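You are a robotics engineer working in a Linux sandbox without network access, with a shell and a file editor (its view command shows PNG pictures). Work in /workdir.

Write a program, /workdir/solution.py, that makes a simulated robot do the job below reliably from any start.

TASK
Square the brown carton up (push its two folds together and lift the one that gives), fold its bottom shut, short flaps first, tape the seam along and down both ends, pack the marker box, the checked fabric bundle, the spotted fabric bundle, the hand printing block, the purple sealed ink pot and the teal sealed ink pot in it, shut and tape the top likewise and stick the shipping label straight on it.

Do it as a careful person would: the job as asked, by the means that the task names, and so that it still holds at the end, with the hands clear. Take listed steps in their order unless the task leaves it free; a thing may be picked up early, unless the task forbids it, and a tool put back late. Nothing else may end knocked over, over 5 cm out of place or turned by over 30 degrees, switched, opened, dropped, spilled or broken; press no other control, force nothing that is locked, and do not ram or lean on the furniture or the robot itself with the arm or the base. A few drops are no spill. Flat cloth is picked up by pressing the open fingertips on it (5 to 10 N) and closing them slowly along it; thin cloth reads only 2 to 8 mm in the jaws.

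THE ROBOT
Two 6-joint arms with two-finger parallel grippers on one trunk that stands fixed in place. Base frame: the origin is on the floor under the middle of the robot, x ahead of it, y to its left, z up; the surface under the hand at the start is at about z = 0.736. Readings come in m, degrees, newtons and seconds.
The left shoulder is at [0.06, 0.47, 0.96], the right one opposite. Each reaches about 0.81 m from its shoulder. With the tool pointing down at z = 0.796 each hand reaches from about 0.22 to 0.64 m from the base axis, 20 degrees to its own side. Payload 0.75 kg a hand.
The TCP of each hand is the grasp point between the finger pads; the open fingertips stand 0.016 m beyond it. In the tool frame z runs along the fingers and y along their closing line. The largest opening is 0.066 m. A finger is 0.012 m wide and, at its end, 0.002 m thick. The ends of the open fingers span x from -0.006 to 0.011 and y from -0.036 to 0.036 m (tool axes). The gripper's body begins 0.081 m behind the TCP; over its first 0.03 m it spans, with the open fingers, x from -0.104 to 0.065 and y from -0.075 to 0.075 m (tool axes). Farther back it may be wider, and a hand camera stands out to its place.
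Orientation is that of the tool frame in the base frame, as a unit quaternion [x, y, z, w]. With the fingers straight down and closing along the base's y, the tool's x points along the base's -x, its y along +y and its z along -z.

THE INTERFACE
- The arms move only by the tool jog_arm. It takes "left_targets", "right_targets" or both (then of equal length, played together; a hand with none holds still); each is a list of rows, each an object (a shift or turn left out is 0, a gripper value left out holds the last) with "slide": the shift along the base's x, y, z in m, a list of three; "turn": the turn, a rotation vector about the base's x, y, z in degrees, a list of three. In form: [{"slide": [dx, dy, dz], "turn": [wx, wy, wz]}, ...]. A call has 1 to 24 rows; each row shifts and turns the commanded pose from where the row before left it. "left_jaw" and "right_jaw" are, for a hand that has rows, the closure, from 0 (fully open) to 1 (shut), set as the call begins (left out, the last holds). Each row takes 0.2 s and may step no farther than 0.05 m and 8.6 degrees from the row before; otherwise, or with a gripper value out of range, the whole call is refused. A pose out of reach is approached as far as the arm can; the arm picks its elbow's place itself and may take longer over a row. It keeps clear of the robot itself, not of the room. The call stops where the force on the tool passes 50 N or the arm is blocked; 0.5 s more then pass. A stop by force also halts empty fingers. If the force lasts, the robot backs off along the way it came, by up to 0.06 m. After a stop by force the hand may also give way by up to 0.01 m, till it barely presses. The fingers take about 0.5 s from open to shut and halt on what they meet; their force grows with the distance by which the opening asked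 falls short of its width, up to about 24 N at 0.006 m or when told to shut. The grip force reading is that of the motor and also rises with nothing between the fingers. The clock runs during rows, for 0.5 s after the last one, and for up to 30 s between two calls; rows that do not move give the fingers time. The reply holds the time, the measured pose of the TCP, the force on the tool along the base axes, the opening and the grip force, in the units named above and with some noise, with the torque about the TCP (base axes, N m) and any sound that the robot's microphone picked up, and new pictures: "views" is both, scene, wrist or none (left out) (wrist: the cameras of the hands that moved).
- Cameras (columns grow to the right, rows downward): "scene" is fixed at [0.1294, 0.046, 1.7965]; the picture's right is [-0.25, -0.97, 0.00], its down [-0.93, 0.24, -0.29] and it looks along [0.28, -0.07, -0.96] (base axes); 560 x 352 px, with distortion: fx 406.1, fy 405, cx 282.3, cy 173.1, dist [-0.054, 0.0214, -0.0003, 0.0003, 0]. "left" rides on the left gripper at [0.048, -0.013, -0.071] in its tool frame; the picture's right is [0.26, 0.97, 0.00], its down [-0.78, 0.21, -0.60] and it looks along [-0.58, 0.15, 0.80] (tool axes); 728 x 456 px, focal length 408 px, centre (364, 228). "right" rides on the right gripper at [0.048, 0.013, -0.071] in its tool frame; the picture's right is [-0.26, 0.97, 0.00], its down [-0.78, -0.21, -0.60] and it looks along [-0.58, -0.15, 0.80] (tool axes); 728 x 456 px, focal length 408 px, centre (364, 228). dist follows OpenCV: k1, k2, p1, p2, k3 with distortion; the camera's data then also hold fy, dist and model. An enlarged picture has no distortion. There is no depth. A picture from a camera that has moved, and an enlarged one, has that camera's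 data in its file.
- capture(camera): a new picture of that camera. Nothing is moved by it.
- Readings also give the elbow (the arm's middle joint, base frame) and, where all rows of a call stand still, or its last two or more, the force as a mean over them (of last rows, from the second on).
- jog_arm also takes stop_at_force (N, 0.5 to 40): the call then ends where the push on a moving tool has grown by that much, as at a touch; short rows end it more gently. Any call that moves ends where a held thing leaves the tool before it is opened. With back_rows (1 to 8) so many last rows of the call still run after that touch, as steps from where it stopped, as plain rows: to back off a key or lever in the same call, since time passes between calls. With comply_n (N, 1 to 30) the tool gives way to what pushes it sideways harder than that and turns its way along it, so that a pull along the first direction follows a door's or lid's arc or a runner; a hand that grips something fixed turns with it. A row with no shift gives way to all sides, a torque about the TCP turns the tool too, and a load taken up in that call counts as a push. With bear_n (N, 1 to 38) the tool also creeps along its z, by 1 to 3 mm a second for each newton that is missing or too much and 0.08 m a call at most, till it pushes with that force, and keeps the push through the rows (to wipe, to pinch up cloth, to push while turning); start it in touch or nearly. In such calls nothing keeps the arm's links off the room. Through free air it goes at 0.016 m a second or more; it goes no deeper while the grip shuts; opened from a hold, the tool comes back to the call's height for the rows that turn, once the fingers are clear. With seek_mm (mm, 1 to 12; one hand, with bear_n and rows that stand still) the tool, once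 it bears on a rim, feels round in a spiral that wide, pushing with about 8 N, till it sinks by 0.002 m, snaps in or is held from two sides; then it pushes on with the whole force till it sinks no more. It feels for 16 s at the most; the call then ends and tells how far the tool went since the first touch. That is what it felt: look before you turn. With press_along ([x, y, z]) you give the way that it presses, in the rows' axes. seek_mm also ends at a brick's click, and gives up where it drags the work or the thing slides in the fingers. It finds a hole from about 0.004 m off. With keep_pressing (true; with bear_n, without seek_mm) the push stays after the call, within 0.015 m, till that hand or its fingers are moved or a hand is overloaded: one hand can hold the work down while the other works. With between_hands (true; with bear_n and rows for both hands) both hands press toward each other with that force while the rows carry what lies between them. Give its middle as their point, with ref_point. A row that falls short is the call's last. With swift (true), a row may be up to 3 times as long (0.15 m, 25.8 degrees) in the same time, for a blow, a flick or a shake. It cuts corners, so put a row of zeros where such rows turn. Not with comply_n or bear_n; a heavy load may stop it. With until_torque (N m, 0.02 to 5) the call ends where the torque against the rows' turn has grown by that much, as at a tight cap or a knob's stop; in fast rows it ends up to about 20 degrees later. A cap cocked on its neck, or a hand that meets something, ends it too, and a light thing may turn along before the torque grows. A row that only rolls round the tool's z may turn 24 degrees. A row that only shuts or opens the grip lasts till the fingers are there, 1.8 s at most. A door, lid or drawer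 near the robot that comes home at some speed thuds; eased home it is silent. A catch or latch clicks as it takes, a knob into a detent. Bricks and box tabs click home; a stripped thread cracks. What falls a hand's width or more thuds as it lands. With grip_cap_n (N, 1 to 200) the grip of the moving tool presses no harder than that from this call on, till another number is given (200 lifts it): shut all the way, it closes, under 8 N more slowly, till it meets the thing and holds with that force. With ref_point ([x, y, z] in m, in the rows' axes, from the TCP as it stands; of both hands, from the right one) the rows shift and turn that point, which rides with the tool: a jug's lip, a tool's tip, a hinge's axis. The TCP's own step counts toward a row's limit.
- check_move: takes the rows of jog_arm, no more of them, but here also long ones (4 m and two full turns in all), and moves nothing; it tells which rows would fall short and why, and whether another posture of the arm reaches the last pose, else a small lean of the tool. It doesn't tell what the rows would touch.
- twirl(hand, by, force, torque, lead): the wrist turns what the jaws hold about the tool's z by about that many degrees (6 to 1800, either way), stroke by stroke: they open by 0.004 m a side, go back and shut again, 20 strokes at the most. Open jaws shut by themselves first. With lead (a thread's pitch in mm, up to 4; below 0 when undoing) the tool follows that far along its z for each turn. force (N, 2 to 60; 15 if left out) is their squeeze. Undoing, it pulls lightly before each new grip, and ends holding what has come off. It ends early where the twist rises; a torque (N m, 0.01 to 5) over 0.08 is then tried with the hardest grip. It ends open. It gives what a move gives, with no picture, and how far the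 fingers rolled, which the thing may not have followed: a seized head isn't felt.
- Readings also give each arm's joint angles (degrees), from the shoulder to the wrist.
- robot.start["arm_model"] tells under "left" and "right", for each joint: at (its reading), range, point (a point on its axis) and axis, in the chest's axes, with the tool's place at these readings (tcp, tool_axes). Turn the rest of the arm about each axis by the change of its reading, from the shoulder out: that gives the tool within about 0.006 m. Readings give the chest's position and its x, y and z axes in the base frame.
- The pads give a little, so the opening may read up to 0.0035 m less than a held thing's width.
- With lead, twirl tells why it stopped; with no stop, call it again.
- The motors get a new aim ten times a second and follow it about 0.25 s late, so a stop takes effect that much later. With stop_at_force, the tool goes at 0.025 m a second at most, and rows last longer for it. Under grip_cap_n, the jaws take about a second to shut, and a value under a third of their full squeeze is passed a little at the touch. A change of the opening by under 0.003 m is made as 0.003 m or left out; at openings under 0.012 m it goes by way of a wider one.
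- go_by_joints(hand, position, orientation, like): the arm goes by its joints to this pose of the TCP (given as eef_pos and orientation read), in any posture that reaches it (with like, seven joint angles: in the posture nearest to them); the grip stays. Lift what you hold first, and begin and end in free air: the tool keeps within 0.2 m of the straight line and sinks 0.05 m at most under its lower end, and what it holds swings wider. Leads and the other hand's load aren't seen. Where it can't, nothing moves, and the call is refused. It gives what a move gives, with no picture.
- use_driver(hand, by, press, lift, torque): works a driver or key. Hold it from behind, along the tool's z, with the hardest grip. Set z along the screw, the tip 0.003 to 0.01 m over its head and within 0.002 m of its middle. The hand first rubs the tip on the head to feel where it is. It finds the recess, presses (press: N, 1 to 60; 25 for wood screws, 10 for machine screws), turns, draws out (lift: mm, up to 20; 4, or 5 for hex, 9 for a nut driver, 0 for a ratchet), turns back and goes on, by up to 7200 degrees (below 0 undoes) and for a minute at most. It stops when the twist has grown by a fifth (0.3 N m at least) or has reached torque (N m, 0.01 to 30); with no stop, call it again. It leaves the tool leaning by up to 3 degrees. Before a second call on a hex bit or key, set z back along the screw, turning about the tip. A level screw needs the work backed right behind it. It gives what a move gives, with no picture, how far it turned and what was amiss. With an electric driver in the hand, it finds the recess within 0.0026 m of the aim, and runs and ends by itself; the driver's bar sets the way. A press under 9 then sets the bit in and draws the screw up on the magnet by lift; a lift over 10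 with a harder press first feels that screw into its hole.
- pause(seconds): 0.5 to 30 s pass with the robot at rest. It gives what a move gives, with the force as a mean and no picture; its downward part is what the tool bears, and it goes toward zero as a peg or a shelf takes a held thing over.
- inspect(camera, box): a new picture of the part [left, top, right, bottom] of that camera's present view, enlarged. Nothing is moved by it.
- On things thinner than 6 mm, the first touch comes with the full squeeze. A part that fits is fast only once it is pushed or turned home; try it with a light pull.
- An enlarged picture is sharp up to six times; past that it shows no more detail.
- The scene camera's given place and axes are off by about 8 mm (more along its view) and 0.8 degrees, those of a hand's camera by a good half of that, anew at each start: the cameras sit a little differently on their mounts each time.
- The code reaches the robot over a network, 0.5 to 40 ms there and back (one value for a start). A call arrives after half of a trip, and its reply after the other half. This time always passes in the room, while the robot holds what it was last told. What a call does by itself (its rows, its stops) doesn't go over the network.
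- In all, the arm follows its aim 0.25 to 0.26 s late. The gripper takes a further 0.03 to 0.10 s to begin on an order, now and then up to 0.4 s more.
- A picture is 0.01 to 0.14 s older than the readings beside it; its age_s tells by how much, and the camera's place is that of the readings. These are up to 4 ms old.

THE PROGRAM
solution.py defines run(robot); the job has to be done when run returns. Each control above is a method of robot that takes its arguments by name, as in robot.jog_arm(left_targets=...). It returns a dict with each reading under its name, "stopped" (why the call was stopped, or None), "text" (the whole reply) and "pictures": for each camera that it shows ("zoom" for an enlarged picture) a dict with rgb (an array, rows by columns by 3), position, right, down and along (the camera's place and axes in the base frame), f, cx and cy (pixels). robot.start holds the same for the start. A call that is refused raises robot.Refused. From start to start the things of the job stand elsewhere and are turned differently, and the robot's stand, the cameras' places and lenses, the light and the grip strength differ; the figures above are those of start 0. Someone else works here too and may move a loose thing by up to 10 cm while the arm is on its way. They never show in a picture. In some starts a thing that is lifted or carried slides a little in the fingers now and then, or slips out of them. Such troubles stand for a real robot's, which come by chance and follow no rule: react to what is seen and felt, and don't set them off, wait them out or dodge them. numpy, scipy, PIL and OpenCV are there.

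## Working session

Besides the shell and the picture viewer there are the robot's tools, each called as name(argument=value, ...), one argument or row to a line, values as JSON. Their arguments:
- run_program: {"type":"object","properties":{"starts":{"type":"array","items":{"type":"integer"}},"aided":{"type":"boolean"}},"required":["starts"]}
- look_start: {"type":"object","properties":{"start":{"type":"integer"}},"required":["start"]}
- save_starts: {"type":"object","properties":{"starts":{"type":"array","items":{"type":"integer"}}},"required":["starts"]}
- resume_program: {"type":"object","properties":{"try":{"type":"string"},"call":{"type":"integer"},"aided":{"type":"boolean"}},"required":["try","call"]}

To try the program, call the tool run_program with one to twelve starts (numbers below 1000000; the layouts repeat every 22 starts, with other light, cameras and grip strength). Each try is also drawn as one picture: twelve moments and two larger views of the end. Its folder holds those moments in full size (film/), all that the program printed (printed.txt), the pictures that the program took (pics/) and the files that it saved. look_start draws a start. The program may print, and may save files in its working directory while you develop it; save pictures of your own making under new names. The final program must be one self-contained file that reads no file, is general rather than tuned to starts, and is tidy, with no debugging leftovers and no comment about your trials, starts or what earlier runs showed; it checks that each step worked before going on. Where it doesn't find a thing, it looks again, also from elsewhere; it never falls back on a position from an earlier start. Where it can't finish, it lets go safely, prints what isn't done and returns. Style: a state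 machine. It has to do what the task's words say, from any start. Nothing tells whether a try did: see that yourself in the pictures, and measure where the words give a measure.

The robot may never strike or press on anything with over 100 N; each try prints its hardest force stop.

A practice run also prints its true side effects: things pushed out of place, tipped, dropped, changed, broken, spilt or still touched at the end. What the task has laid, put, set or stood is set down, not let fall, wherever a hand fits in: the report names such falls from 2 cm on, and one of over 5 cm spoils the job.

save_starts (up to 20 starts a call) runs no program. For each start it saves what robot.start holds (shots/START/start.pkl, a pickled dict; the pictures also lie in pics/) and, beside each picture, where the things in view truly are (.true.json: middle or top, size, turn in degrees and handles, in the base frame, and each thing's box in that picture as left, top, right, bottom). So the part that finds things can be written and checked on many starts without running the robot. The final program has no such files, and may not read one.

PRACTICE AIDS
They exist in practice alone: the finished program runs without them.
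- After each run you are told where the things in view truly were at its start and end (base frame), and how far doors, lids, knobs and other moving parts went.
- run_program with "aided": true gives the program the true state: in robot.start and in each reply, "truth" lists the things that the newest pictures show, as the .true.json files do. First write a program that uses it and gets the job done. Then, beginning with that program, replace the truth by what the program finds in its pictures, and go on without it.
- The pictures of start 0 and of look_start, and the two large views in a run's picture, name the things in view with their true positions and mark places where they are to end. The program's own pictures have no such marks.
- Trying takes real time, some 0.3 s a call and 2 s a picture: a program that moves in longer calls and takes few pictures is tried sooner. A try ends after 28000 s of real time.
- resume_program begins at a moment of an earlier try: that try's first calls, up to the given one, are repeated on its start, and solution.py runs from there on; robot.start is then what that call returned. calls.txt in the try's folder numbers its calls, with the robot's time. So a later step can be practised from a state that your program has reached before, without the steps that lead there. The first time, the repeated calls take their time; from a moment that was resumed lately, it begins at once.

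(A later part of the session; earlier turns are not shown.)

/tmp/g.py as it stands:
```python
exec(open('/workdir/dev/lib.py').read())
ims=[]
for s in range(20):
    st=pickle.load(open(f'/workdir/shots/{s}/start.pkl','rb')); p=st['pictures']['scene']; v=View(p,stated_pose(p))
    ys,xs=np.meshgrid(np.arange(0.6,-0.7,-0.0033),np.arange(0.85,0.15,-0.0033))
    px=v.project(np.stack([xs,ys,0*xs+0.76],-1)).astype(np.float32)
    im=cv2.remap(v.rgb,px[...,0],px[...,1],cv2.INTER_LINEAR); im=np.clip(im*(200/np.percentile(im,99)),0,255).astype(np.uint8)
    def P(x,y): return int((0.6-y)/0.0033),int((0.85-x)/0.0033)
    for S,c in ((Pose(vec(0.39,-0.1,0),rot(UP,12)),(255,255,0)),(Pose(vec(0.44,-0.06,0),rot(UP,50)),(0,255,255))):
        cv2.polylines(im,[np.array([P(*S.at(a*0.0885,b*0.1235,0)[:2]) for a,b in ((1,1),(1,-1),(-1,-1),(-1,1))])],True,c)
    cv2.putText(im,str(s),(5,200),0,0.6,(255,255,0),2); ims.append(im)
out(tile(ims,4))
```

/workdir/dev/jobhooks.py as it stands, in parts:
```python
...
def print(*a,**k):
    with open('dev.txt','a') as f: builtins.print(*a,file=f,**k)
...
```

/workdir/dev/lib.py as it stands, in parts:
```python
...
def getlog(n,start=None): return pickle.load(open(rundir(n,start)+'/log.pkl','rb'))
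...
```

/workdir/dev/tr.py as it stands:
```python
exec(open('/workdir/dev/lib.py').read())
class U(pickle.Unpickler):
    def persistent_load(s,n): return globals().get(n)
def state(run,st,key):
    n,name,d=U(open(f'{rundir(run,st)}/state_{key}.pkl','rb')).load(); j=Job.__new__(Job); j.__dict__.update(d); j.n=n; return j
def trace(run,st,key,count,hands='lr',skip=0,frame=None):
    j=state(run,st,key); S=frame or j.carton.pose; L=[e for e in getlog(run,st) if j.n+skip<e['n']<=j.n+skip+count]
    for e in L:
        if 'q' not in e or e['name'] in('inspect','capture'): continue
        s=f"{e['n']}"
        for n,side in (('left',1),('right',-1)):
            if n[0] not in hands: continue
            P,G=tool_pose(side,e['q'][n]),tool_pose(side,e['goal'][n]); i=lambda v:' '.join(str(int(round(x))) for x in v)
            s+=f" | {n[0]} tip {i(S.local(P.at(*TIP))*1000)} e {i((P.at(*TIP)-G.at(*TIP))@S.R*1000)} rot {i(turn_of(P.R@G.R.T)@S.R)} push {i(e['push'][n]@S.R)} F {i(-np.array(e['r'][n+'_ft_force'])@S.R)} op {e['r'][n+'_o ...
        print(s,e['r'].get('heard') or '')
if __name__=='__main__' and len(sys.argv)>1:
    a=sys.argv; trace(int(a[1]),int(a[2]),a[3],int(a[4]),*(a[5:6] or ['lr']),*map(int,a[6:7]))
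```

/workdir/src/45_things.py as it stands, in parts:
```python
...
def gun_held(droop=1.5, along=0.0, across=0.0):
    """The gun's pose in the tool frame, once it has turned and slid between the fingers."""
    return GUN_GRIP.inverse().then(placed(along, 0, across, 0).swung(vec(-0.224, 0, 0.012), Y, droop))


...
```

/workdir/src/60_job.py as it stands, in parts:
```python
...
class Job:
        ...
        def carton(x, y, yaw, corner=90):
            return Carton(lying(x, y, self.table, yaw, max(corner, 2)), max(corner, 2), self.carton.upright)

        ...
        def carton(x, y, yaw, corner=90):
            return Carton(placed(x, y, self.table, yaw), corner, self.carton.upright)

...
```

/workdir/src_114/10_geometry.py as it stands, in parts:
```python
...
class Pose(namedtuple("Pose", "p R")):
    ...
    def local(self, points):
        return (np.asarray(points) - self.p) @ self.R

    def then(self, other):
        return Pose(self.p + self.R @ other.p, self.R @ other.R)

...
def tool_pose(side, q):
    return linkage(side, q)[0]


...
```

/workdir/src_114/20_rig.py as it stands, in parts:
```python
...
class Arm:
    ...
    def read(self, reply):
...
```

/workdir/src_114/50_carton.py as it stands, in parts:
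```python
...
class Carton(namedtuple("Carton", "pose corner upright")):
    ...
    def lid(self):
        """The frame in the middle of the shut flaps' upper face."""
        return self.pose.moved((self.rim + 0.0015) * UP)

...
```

```bash
cd /workdir && python3 - <<'E'
exec(open('/workdir/dev/cv.py').read())
i=lambda v:' '.join(str(int(round(x))) for x in v)
for run,st in ((118,18),):
  j=state(114,st,'tape_near_end')
  for e in getlog(run,st):
    G=tool_pose(-1,e['q']['right']).then(gun_held())
    if e['r'].get('heard'): print(e['n'],i(j.carton.lid.local(G.p)*1000),e['r']['right_opening'],e['r'].get('heard'))
E
cat tmp/g.py; ls dev/ dev/*.md *.md 2>/dev/null | tr '\n' ' '; python3 tmp/g.py 114_13_ 114_7_ 114_18_2 2>&1 | cut -c1-900
```

```text
218 2 -126 -47 0.0225 rip
exec(open('/workdir/dev/cv.py').read())
for x in sys.argv[1:]:
    run,st,k=x.split('_'); run,st=int(run),int(st); k=k.strip('0')
    j=state(run,st,'tape_seam'+k); a=state(run,st,'tape_near_end'+k).n; b=state(run,st,'tape_far_end'+k).n; s=x+':'
    for e in getlog(run,st):
        if (a+4<e['n']<=j.n+5 or b-1<e['n']<=b+13) and e['name']=='jog_arm':
            p=j.carton.lid.local(tool_pose(-1,e['q']['right']).at(*j.gun_in_hand.p))*1000
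            if abs(p[1])<170 and p[2]<50: s+=f" {p[1]:.0f},{p[2]:.0f}"+(e['r'].get('heard') or '').upper()[:9]
    print(s)
NOTES.md  dev/: ana.py arg.py b0.py b1.py b2.py b3.py b4.py b5.py b6.py b7.py base.py brief.py c1.py c2.py col.py cv.py dry.py dryall.py e1.py e2.py e3.py e4.py e5.py ed.py explore.py f0.py f1.py f2.py f3.py fine.py fit.py forces.py from.sh g1.py g2.py g3.py gun.py hooks.py jobhooks.py k1.py l1.py l2.py last.sh lay.py lib.py m1.py mk.sh moved.sh p1.py pick_poses.py q1.py q2.py q3.py q4.py rl.py s1.py s2.py s3.py s4.py s5.py sfm.py sheet.sh slots.py sq.py sum.sh sway.py t.py t0.py t1.py t2.py t3.py t4.py t5.py tf.py tr.py u1.py u2.py x.py x1.py x_skew.py 114_13_: -155,-15 -147,-55 -143,-49 -145,-44 -144,-43 -123,-40RIP -123,-28 -123,-17 -123,-8 -137,24 -108,22 -121,5RIP -123,-3 -86,21 -93,23 115,11 145,-4RIP 148,-19 146,-15 145,-21RIP 145,-27 144,-33RIP 145,-43 146,-41RIP, SNAP 148,27
114_7_: -154,-13 -146,-54 -146,-46 -145,-40 -143,-42 -135,-44RIP -133,-32 -133,-20 -134,-10RIP -138,23 -107,19 -107,21 -109,15RIP -95,15RIP -86,15 115,15 145,-3 149,-18 146,-17 145,-18 147,-14 134,-14RIP 134,-24 134,-32 134,-40RIP 135,-39SNAP 150,29
Traceback (most recent call last):
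  File "/workdir/tmp/g.py", line 4, in <module>
    j=state(run,st,'tape_seam'+k); a=state(run,st,'tape_near_end'+k).n; b=state(run,st,'tape_far_end'+k).n; s=x+':'
  File "<string>", line 5, in state
FileNotFoundError: [Errno 2] No such file or directory: '/workdir/runs/114_start18/state_tape_seam2.pkl'
```

```bash
cd /workdir && wc -l src/*.py
```

```text
   225 src/10_geometry.py
   330 src/20_rig.py
   164 src/30_calibration.py
   125 src/40_sight.py
    86 src/45_things.py
   181 src/50_carton.py
  1127 src/60_job.py
  2238 total
```

```bash
cd /workdir && sed -n 1,470p src/60_job.py
```

```text
# ----------------------------------------------------------------- the job

LYING_X, FOLDING_Y = 0.475, -0.045


def lifted(side, pose, height):
    """A hand's pose that much higher, drawn in toward the shoulder if need be."""
    wrist = pose.at(0, 0, -HAND) + height * UP - shoulder(side)
    surplus = max(norm(level(wrist)) - math.sqrt(0.575 ** 2 - wrist[2] ** 2), 0)
    return pose.moved(height * UP - surplus * unit(level(wrist)))


def raised(side, q, height):
    """The same for a posture, with the wrist's joints unchanged."""
    return np.r_[posture(side, lifted(side, tool_pose(side, q), height))[:3], q[3:]]


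class Job:
    """A state machine: each state is a method that does one step, checks it and returns the next state. A failed
    check raises Trouble; each stage of the job names a state that then sees how things stand and picks up from there."""

    MOST_MISHAPS = 4

    def __init__(self, robot):
        self.rig = Rig(robot)
        self.left, self.right = self.rig.arms
        self.goods, self.gun, self.label = goods(), tape_gun(), shipping_label()
        self.stages = [("find the things", "review_table"),
                       ("square the carton up", "review_tube"),
                       ("fold and tape its bottom", "review_flaps"),
                       ("turn it over", "review_box"),
                       *((f"pack the {good.name}", "review_good") for good in self.goods),
                       ("fold and tape its top", "review_flaps"),
                       ("stick the label on", "review_label")]
        self.table, self.crease_strength, self.mishaps = TABLE, 1.1, 0
        self.edge = self.carton = self.crease_site = self.standing_sites = self.taping_sites = None
        self.gun_in_hand = self.gun_rest = self.pick = self.slant = None
        self.creased, self.rips = np.zeros(4), Counter()
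        self.levered = self.lid_held = self.label_laid = False

    def run(self):
        state = self.get_ready
        while state:
            state = self.step(state)
        print("Not done: " + "; ".join(task for task, _ in self.stages) if self.stages else "All done.")

    def step(self, state):
        try:
            return state()
        except Trouble as trouble:
            print(f"{state.__name__}: {trouble}")
            self.mishaps += 1
            if self.mishaps <= self.MOST_MISHAPS:
                return getattr(self, self.stages[0][1])
            return self.give_up if self.mishaps <= self.MOST_MISHAPS + 3 else None

    def end_stage(self):
        self.stages.pop(0)
        self.mishaps, self.creased, self.rips = 0, np.zeros(4), Counter()

    def give_up(self):
        self.put_down_gun()
        self.put_down_good()
        self.withdraw(self.right, self.left)

    # ---- clearing the hands

    def park(self, *arms):
        for arm in arms:
            arm.relax()
        self.rig.swing({arm: PARKED for arm in arms})

    def rise(self, arm, height=0.23):
        """Raise a hand's fingertips straight up to a height above the table."""
        arm.relax()
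        track = [arm.goal_q]
        for _ in np.arange(arm.goal.at(*TIP)[2], self.table + height, 0.015):
            q = joints_for(arm.side, lifted(arm.side, tool_pose(arm.side, track[-1]), 0.015), track[-1])[0]
            track.append(q if ease(q) > -3 and np.abs(q - track[-1]).max() < 8 else raised(arm.side, track[-1], 0.015))
        self.rig.play({arm: track})

    def withdraw(self, *arms):
        """Let go, back away and park, one hand after the other; a hand that holds the carton goes last."""
        for arm in sorted(arms, key=lambda arm: arm.holds):
            arm.relax()
            if self.levered and arm is self.left:
                self.release_back_flap()
            if np.abs(arm.goal_q - PARKED).max() > 5:
                self.rig.hold(arm)
                self.rig.grip({arm: min(arm.opening + 0.016, WIDE)}, grip_cap_n=200)
                for length in (0.06, 0.03):
                    clear = arm.goal.moved(0.01 * UP - length * arm.goal.R[:, 2])
                    if ease(joints_for(arm.side, clear, arm.goal_q)[0]) > -6 and clear.at(0, 0, -HAND)[0] > 0.15:
                        self.rig.move({arm: clear}, speed=0.05)
                        break
                self.rise(arm, 0.32)
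                self.park(arm)
            self.rig.go_by_joints(arm, PARKED)
            self.lid_held &= arm is self.right

    # ---- looking

    def views_of_table(self, arm, near):
        """One view after another: from above, then from a free hand in other postures."""
        if near:
            yield self.rig.overlook(near.p, 0.2)
        for y in (0.35, 0, 0.6, -0.35):
            yield self.rig.overlook(vec(0.48, y * arm.side, self.table), 0.26)
        for q in SURVEY[[13, 4, 12, 6]]:
            self.rig.swing({arm: q})
            view = self.rig.look(arm)
            self.park(arm)
            yield view

    def find(self, thing, arm, height=0.0):
        for view in self.views_of_table(arm, thing.pose):
            pose = thing.search(view, arm.table + height)
            if pose:
                close = self.rig.overlook(pose.at(*thing.middle), 0.07 + norm(thing.high - thing.low) / 2)
                thing.pose = thing.refine([view, close], pose)
                return
        raise Trouble(f"the {thing.name} is not to be seen")

    @staticmethod
    def confirm(thing, view, within=0.012):
        """Make sure, with a hand about to take a thing, that it still lies where it was seen."""
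        pose = thing.refine([view], thing.pose)
        shift = norm(pose.at(*thing.middle) - thing.pose.at(*thing.middle))
        if share(view, thing.colours, outline(view, thing.at(pose))) < 0.2 or shift > within:
            raise Trouble(f"the {thing.name} has been moved")

    def confirm_carton(self, folds=OPEN_FLAPS):
        """The same for the carton, however it stands or lies."""
        middle = self.carton.middle
        view = self.rig.overlook(middle, 0.25)

        def pieces(x, y, yaw):
            return self.carton._replace(pose=self.carton.pose.swung(middle, UP, yaw).moved(vec(x, y, 0))).pieces(folds)

        x, y, yaw = fit([view], CARD, pieces, (0, 0, 0), (0.01, 0.01, 4), stiffness=100)
        if math.hypot(x, y) > 0.009 or abs(yaw) > 4:
            raise Trouble("the carton has been moved")

    def check_carton(self, view, pieces):
        region = outline(view, pieces)
        bare = cv2.erode(np.uint8(view.painted("table")), np.ones((7, 7), np.uint8))
        if share(view, CARD, region) < 0.3 or bare[region > 0].mean() > 0.03:
            raise Trouble("the carton is not as it should be")

    def spot_carton(self, height):
        """A view of the whole working place, and the middle of the carton in it if its top is so high."""
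        view = self.rig.overlook(vec(0.45, 0, self.table), 0.4)
        spots = blobs(view, CARD, self.table + height, 0.35)
        if not len(spots):
            raise Trouble("the carton is not to be seen")
        return view, spots[0]

    def see_flat_carton(self):
        view, spot = self.spot_carton(0)
        x, y, yaw = fit([view], ("card",), lambda *place: flat_carton(*place, self.table), (*spot[:2], 0), (0.03, 0.03, 12))
        self.carton = Carton(lying(x, y, self.table, yaw, 2), 2, False)
        self.check_carton(view, self.carton.pieces())
        return view

    def see_lying_carton(self, middle, *corner):
        def carton(x, y, yaw, corner=90):
            return Carton(lying(x, y, self.table, yaw, max(corner, 2)), max(corner, 2), self.carton.upright)

        view = self.rig.overlook(middle, 0.28)
        self.carton = carton(*fit([view], CARD, lambda *numbers: carton(*numbers).pieces(),
                                  (*middle[:2], 0, *corner), (0.02, 0.02, 6, 8)[:3 + len(corner)]))
        self.check_carton(view, self.carton.pieces())

    def see_carton(self, folds=OPEN_FLAPS, sheared=False):
        """Find the standing carton near where it was."""
        def carton(x, y, yaw, corner=90):
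            return Carton(placed(x, y, self.table, yaw), corner, self.carton.upright)

        view, count = self.rig.overlook(self.carton.middle, 0.23), 3 + sheared
        if sheared:
            self.carton = max(map(self.carton.sheared, range(15, 100, 5)),
                              key=lambda option: np.vdot(view.evidence(CARD), outline(view, option.pieces(folds))))
        guess, steps = (*self.carton.pose.p[:2], self.carton.pose.yaw, self.carton.corner), (0.012, 0.012, 5, 6)
        self.carton = carton(*fit([view], CARD, lambda *numbers: carton(*numbers).pieces(folds), guess[:count], steps[:count]))
        self.check_carton(view, self.carton.pieces(folds))
        return view

    def stands_at(self, site, slack=1):
        return norm(level(self.carton.pose.p - site.p)) < 0.015 * slack and abs(self.carton.pose.yaw - site.yaw) < 4 * slack

    def check_site(self, site, slack=1):
        if not self.stands_at(site, slack):
            raise Trouble("the carton has strayed from its place")

    # ---- getting ready

    def get_ready(self):
        rig = self.rig
        for arm in rig.arms:
            rig.go_by_joints(arm, PARKED)
        hand_views = calibrate(rig)
        view = self.see_flat_carton()
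        guess = (*self.carton.middle[:2], bearing(-self.carton.pose.R[:, 2]), TABLE)
        self.table = fit([view] + hand_views[6:12] + hand_views[20:26], ("card",), flat_carton, guess, (0.004, 0.004, 1, 0.006))[3] + 0.002
        self.left.table = self.right.table = self.table
        self.edge = table_edge(view, self.table)
        return self.take_stock

    def take_stock(self):
        """Find all things, and choose where the carton is to stand."""
        for thing in self.goods:
            self.find(thing, self.left)
        self.find(self.gun, self.right, GUN_HEIGHT)
        self.find(self.label, self.right, LABEL_HEIGHT)
        edge = self.edge.at(0, -self.edge.p[1] - 0.08, 0)[0]
        ahead = np.clip(edge + 0.075, 0.41, 0.45) - shoulder(-1)[0]
        self.taping_sites = []
        for reach in (0.548, 0.575):
            aside = min(math.sqrt(reach ** 2 - ahead ** 2), 0.43)
            self.taping_sites.append(placed(*(shoulder(-1)[:2] + (ahead, aside)), self.table, atan2(aside, ahead)))

        near = max(edge + 0.055, 0.35)

        def room(y):
            folds = np.array(list(itertools.product(np.arange(near - 0.14, LYING_X + 0.14, 0.02),
                                                    (y - 2 * HALF_WIDE, y + 2 * HALF_LONG), [self.table])))
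            hands = [self.room_at_folds(vec(x, y, self.table + BOARD), 0) for x in np.linspace(near, LYING_X, 4)]
            return min(self.room(folds), *hands, 0.03) - 0.01 * abs(y + 0.05)

        self.crease_site = vec(near, max(np.arange(-0.15, 0.03, 0.005), key=room), BOARD)
        ahead = np.clip(edge + 0.1, 0.385, 0.42)
        self.standing_sites = [placed(ahead, min(self.crease_site[1] - 0.01, FOLDING_Y), self.table, -4),
                               placed(ahead, 0.6 * (ahead - 0.385), self.table, 2)]
        self.end_stage()
        return self.line_up

    def review_table(self):
        self.withdraw(*self.rig.arms)
        return self.get_ready if self.mishaps > 1 or not self.edge else self.take_stock

    def room(self, points, but=None):
        """How far some points keep from the loose things on the table."""
        return clearance(points, [piece for thing in (*self.goods, self.gun) if thing is not but for piece in thing.at(thing.pose)])

    def room_at_folds(self, crease, yaw):
        return self.room(np.vstack([pose.points(hand_points(WIDE)) for pose in straddle(crease, yaw, 2, 0.008)]))

    # ---- opening the carton

    def feel_table(self, poses):
        """Lower the outer fingertips onto the table and note its height for each hand."""
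        for depth in np.arange(0.003, 0.02, 0.0025):
            self.rig.move({arm: pose.moved(-depth * UP) for arm, pose in poses.items()}, speed=0.02)
            for arm in poses:
                arm.table = arm.pose.at(*arm.push_point)[2]
            poses = {arm: pose for arm, pose in poses.items() if arm.lag()[2] > -0.004}
            if not poses:
                break
        felt = [arm.table for arm in self.rig.arms]
        if poses or np.abs(np.subtract(felt, self.table)).max() > 0.0075:
            self.left.table = self.right.table = self.table
            raise Trouble("the fingers did not come down on the table")
        self.table = np.mean(felt)

    def at_folds(self, crease, yaw, corner=2, gap=0.0):
        return {arm: pose.moved(arm.table * UP) for arm, pose in zip(self.rig.arms, straddle(crease, yaw, corner, gap))}

    def squeeze(self, stations, force, seat=0, speed=0.06):
        """Push the folds together, and toward the crease that the carton rests on, while the hands go through
        stations (crease, yaw, corner); gives their distance."""
        arms, poses = self.rig.arms, [self.at_folds(*station) for station in stations]
        crease, yaw = stations[-1][:2]
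        for arm in arms:
            down_the_wall = unit(crease + arm.table * UP - poses[-1][arm].at(*arm.push_point))
            arm.push = seat * down_the_wall - arm.side * force * heading(yaw + 90)
        self.rig.move({arm: [pose[arm] for pose in poses] for arm in arms}, speed=speed)
        return norm(np.subtract(*(arm.pose.at(*arm.push_point) for arm in arms)))

    def line_up(self):
        """Take the flat carton between the hands, where they have room, and slide it straight before the robot."""
        rig, arms, site = self.rig, self.rig.arms, self.crease_site
        self.see_flat_carton()
        yaw = bearing(-self.carton.pose.R[:, 2])
        crease = level(self.carton.middle) - (HALF_LONG - HALF_WIDE) * heading(yaw + 90) + BOARD * UP

        def stations(along):
            start, end = crease + along * heading(yaw), site + along * X
            return [(start + (end - start) * done, yaw * (1 - done)) for done in np.linspace(0, 1, 6)]

        def room(along):
            return min(0.012, *(self.room_at_folds(p + self.table * UP, turn) for p, turn in stations(along))) - 0.02 * abs(along)

        way = stations(max(np.arange(-0.1, 0.041, 0.01), key=room))
        crease, end = way[0][0], way[-1][0]
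        for arm in arms:
            arm.push_point = TIP + arm.side * WIDE / 2 * Y
        over = self.at_folds(crease + 0.1 * UP, yaw, gap=0.008)
        rig.swing({arm: posture(arm.side, pose) for arm, pose in over.items()}, jaws=dict.fromkeys(arms, WIDE))
        rig.settle(*arms, within=0.002)
        self.confirm_carton()
        rig.move(self.at_folds(crease + 0.01 * UP, yaw, gap=0.008), speed=0.06)
        rig.settle(*arms)
        self.feel_table({arm: pose.moved((arm.table - pose.at(*arm.push_point)[2]) * UP) for arm, pose in over.items()})
        rig.move(self.at_folds(crease + 0.001 * UP, yaw, gap=0.008), speed=0.02)
        rig.move(self.at_folds(crease, yaw), speed=0.02)
        self.squeeze([(crease, yaw)], 4)
        span = self.squeeze(way[1:], 4, speed=0.03)
        if abs(span - 2 * (HALF_LONG + HALF_WIDE)) > 0.013:
            raise Trouble("the carton is not between the hands")
        for arm in arms:
            arm.relax()
        for place in (end, site):
            rig.move(self.at_folds(place, 0, gap=0.005), speed=0.04)
        return self.square_up

    def square_up(self):
        """Push the two folds together, lift them until the carton is square, and lay it down again."""
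        rig, arms, site = self.rig, self.rig.arms, self.crease_site

        def squeeze(corners, force, seat=0):
            return self.squeeze([(site, 0, corner) for corner in corners], force, seat)

        rig.settle(*arms)
        flat = [squeeze([2], force) for force in (0, 5, 9)][-1]
        squeeze([6, 12, 18], 9)
        if not any(flat - squeeze([18], force) > 0.002 + 0.00005 * force for force in (14, 18, 22, 25)):
            squeeze([18], 9)
            squeeze([12, 6, 2], 5)
            raise Trouble("the folds do not give")
        for corner, force in ((18, 12), (22, 10), (30, 8)):
            squeeze([corner], force)
        site = vec(LYING_X, *site[1:])
        squeeze([30], 7, 1)
        squeeze([38], 5, 5)
        for corners in ([50, 62], [70, 78], [87], [96], [87, 78], [64, 50, 40]):
            squeeze(corners, 2, 8)
            if any(arm.lag() @ unit(arm.push) < -0.008 for arm in arms):
                break
        for arm in arms:
            arm.relax()
        rig.move({arm: [arm.goal.moved(vec(0, 0.02 * arm.side, 0)), arm.goal.moved(vec(0, 0.06 * arm.side, 0.025))] for arm in arms}, speed=0.05)
        rig.move({arm: arm.goal.moved(0.13 * UP) for arm in arms})
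        self.park(*arms)
        self.see_lying_carton(site + vec(0, 0.05, self.table + 0.05), 30)
        return self.stand_up

    def stand_up(self):
        """Take the lying carton by the upper flap of its near end and stand it on its far end."""
        rig, right = self.rig, self.right
        square = self.carton.sheared(90)
        pinch = square.back_pinch(-28)
        pinch = pinch.moved((square.back_pinch(0).p[2] - pinch.p[2]) * UP)
        before = pinch.moved(-0.055 * pinch.R[:, 2])
        rig.swing({right: posture(-1, before.moved(0.1 * UP), -1)}, jaws={right: 0.056})
        rig.move({right: before})
        self.confirm_carton()
        rig.move({right: pinch}, speed=0.08)
        rig.grip({right: SHUT})
        rig.move({right: square.back_pinch(-18)}, speed=0.05)
        self.check_pinch(right)
        site = self.standing_sites[self.carton.upright]
        site = site.moved((right.table - site.p[2]) * UP)
        rig.cross(right, standing_track(right.goal_q, self.carton, site))
        rig.settle(right)
        self.carton = square._replace(pose=site)
        rig.move({right: [self.carton.back_pinch(0).moved(height * UP) for height in (0.008, -0.002)]}, speed=0.03)
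        rig.move({right: self.carton.back_pinch(-3).moved(max(-right.lag()[2], 0) * UP)}, speed=0.03)
        self.check_pinch(right)
        self.see_carton(sheared=not self.carton.upright)
        self.end_stage()
        return self.let_go if self.carton.upright else self.crease_walls

    def crease_walls(self):
        """The open tube springs back askew: shear it well past square by its long flaps, so that it stays open."""
        rig, left, right = self.rig, self.left, self.right
        start, back = self.carton, right.goal
        rig.swing({left: posture(1, start.front_pinch.moved(0.07 * UP), -1)}, jaws={left: 0.03})
        rig.settle(left)
        rig.move({left: start.front_pinch}, speed=0.06)
        rig.grip({left: SHUT})
        self.check_pinch(left)

        def shift(corner):
            y = start.sheared(90).pose.p[1]
            return (np.interp(corner, [min(start.corner, 80), 90, 140], [y, FOLDING_Y, FOLDING_Y + 0.025]) - y) * Y

        for corners, force in (((58, 74, 90), 1.4), ((105, 120, 130, 140), 2.6), ((120, 105, 88), 0)):
            for arm in rig.arms:
                arm.push_point, arm.push = TIP, -arm.side * force * start.pose.R[:, 1]
            rig.move({left: [start.sheared(corner).front_pinch.moved(shift(corner)) for corner in corners],
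                      right: [back.moved(shift(corner)) for corner in corners]}, speed=0.06)
        rig.grip({left: 0.03})
        rig.move({left: [left.goal.moved(vec(0, aside, 0.06)) for aside in (0.01, 0.16)]}, speed=0.1)
        self.carton = start._replace(pose=start.pose.moved(shift(90)))
        self.see_carton(sheared=True)
        if not self.carton.square:
            raise Trouble("the carton does not stay square")
        return self.fold_left

    def review_tube(self):
        """See whether the open tube is still flat, lies or stands."""
        self.withdraw(*self.rig.arms)
        view, spot = self.spot_carton(0.05)

        def standing(x, y, yaw, corner):
            return Carton(placed(x, y, self.table, yaw), corner, False)

        def lying_down(x, y, yaw, corner):
            return Carton(lying(x, y, self.table, yaw, max(corner, 2)), max(corner, 2), False)

        def fitted(shape, corner):
            return shape(*fit([view], CARD, lambda *numbers: shape(*numbers).pieces(), (*spot[:2], 0, corner), (0.03, 0.03, 12, 12)))

        self.carton = max(fitted(lying_down, 15), fitted(standing, 40), fitted(standing, 100),
                          key=lambda carton: np.vdot(view.evidence(CARD) - 0.2, outline(view, carton.pieces())))
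        self.check_carton(view, self.carton.pieces())
        if self.carton.pose.R[2, 2] < 0.5:
            return self.line_up if self.carton.corner < 16 else self.stand_up
        self.end_stage()
        return self.brace

    @staticmethod
    def check_pinch(arm):
        if not 0.0012 < arm.opening < 0.008:
            raise Trouble(f"the {arm.name} hand does not hold the flap")

    # ---- folding the flaps

    def bend(self, stroke, folds, brace=None):
        """Fold a flap with the force that its crease takes, while the other hand braces the carton against it."""
        arm, rest = stroke.arm, self.creased[stroke.flap.index] / 2
        for fold in folds:
            outward, force = stroke.flap.outward(fold), stroke.force(fold - rest) * self.crease_strength
            arm.push_point, arm.push = TIP + stroke.aside * Y, -force * outward
            goals, ways = {arm: stroke.pose(fold)}, {arm: -outward}
            if brace:
                brace.push_point, brace.push = brace.goal.local(stroke.point(fold)), force * level(outward)
                goals[brace], ways[brace] = brace.goal, level(outward)
            self.rig.move(goals, speed=0.04)
            if any(norm(hand.goal.p - hand.pose.p) > 0.018 for hand in goals):
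                raise Trouble("the flap does not give")
            self.creased[stroke.flap.index] = max(fold, 2 * rest)
            lack = sum(hand.lag() @ way for hand, way in ways.items()) / sum((hand.give(way) for hand, way in ways.items()), 0.001)
            self.crease_strength = np.clip(self.crease_strength + 0.6 * lack / stroke.force(max(fold, 20)), 0.55, 1.7)

    @property
    def sprung(self):
        """The flaps' folds when no hand holds them; a long flap that leans in traps the short ones."""
        folds = self.creased / 2
        return (85, 85, *folds[BACK:]) if folds[BACK] > 15 else folds

    def press_lid(self, arm):
        """Bear down on the shut flaps."""
        arm.relax(-15 * UP)
        self.rig.hold(*self.rig.arms, rows=2)
        if abs(arm.lag()[2]) > 0.009:
            raise Trouble(f"the {arm.name} hand does not rest on the shut flaps")

    def brace(self):
        """Hold the standing carton by its back flap, and draw it to its place if it has strayed."""
        rig, right = self.rig, self.right
        self.see_carton(self.sprung, sheared=not self.carton.upright)
        pinch = self.carton.back_pinch(0)
        over = pinch.moved(self.carton.pose.R @ vec(0, -0.035, 0.06))
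        rig.swing({right: posture(-1, over.moved(self.carton.pose.R @ vec(-0.03, -0.065, 0.01)))}, jaws={right: 0.046})
        rig.move({right: over}, speed=0.08)
        rig.settle(right, within=0.002)
        self.confirm_carton(self.sprung)
```

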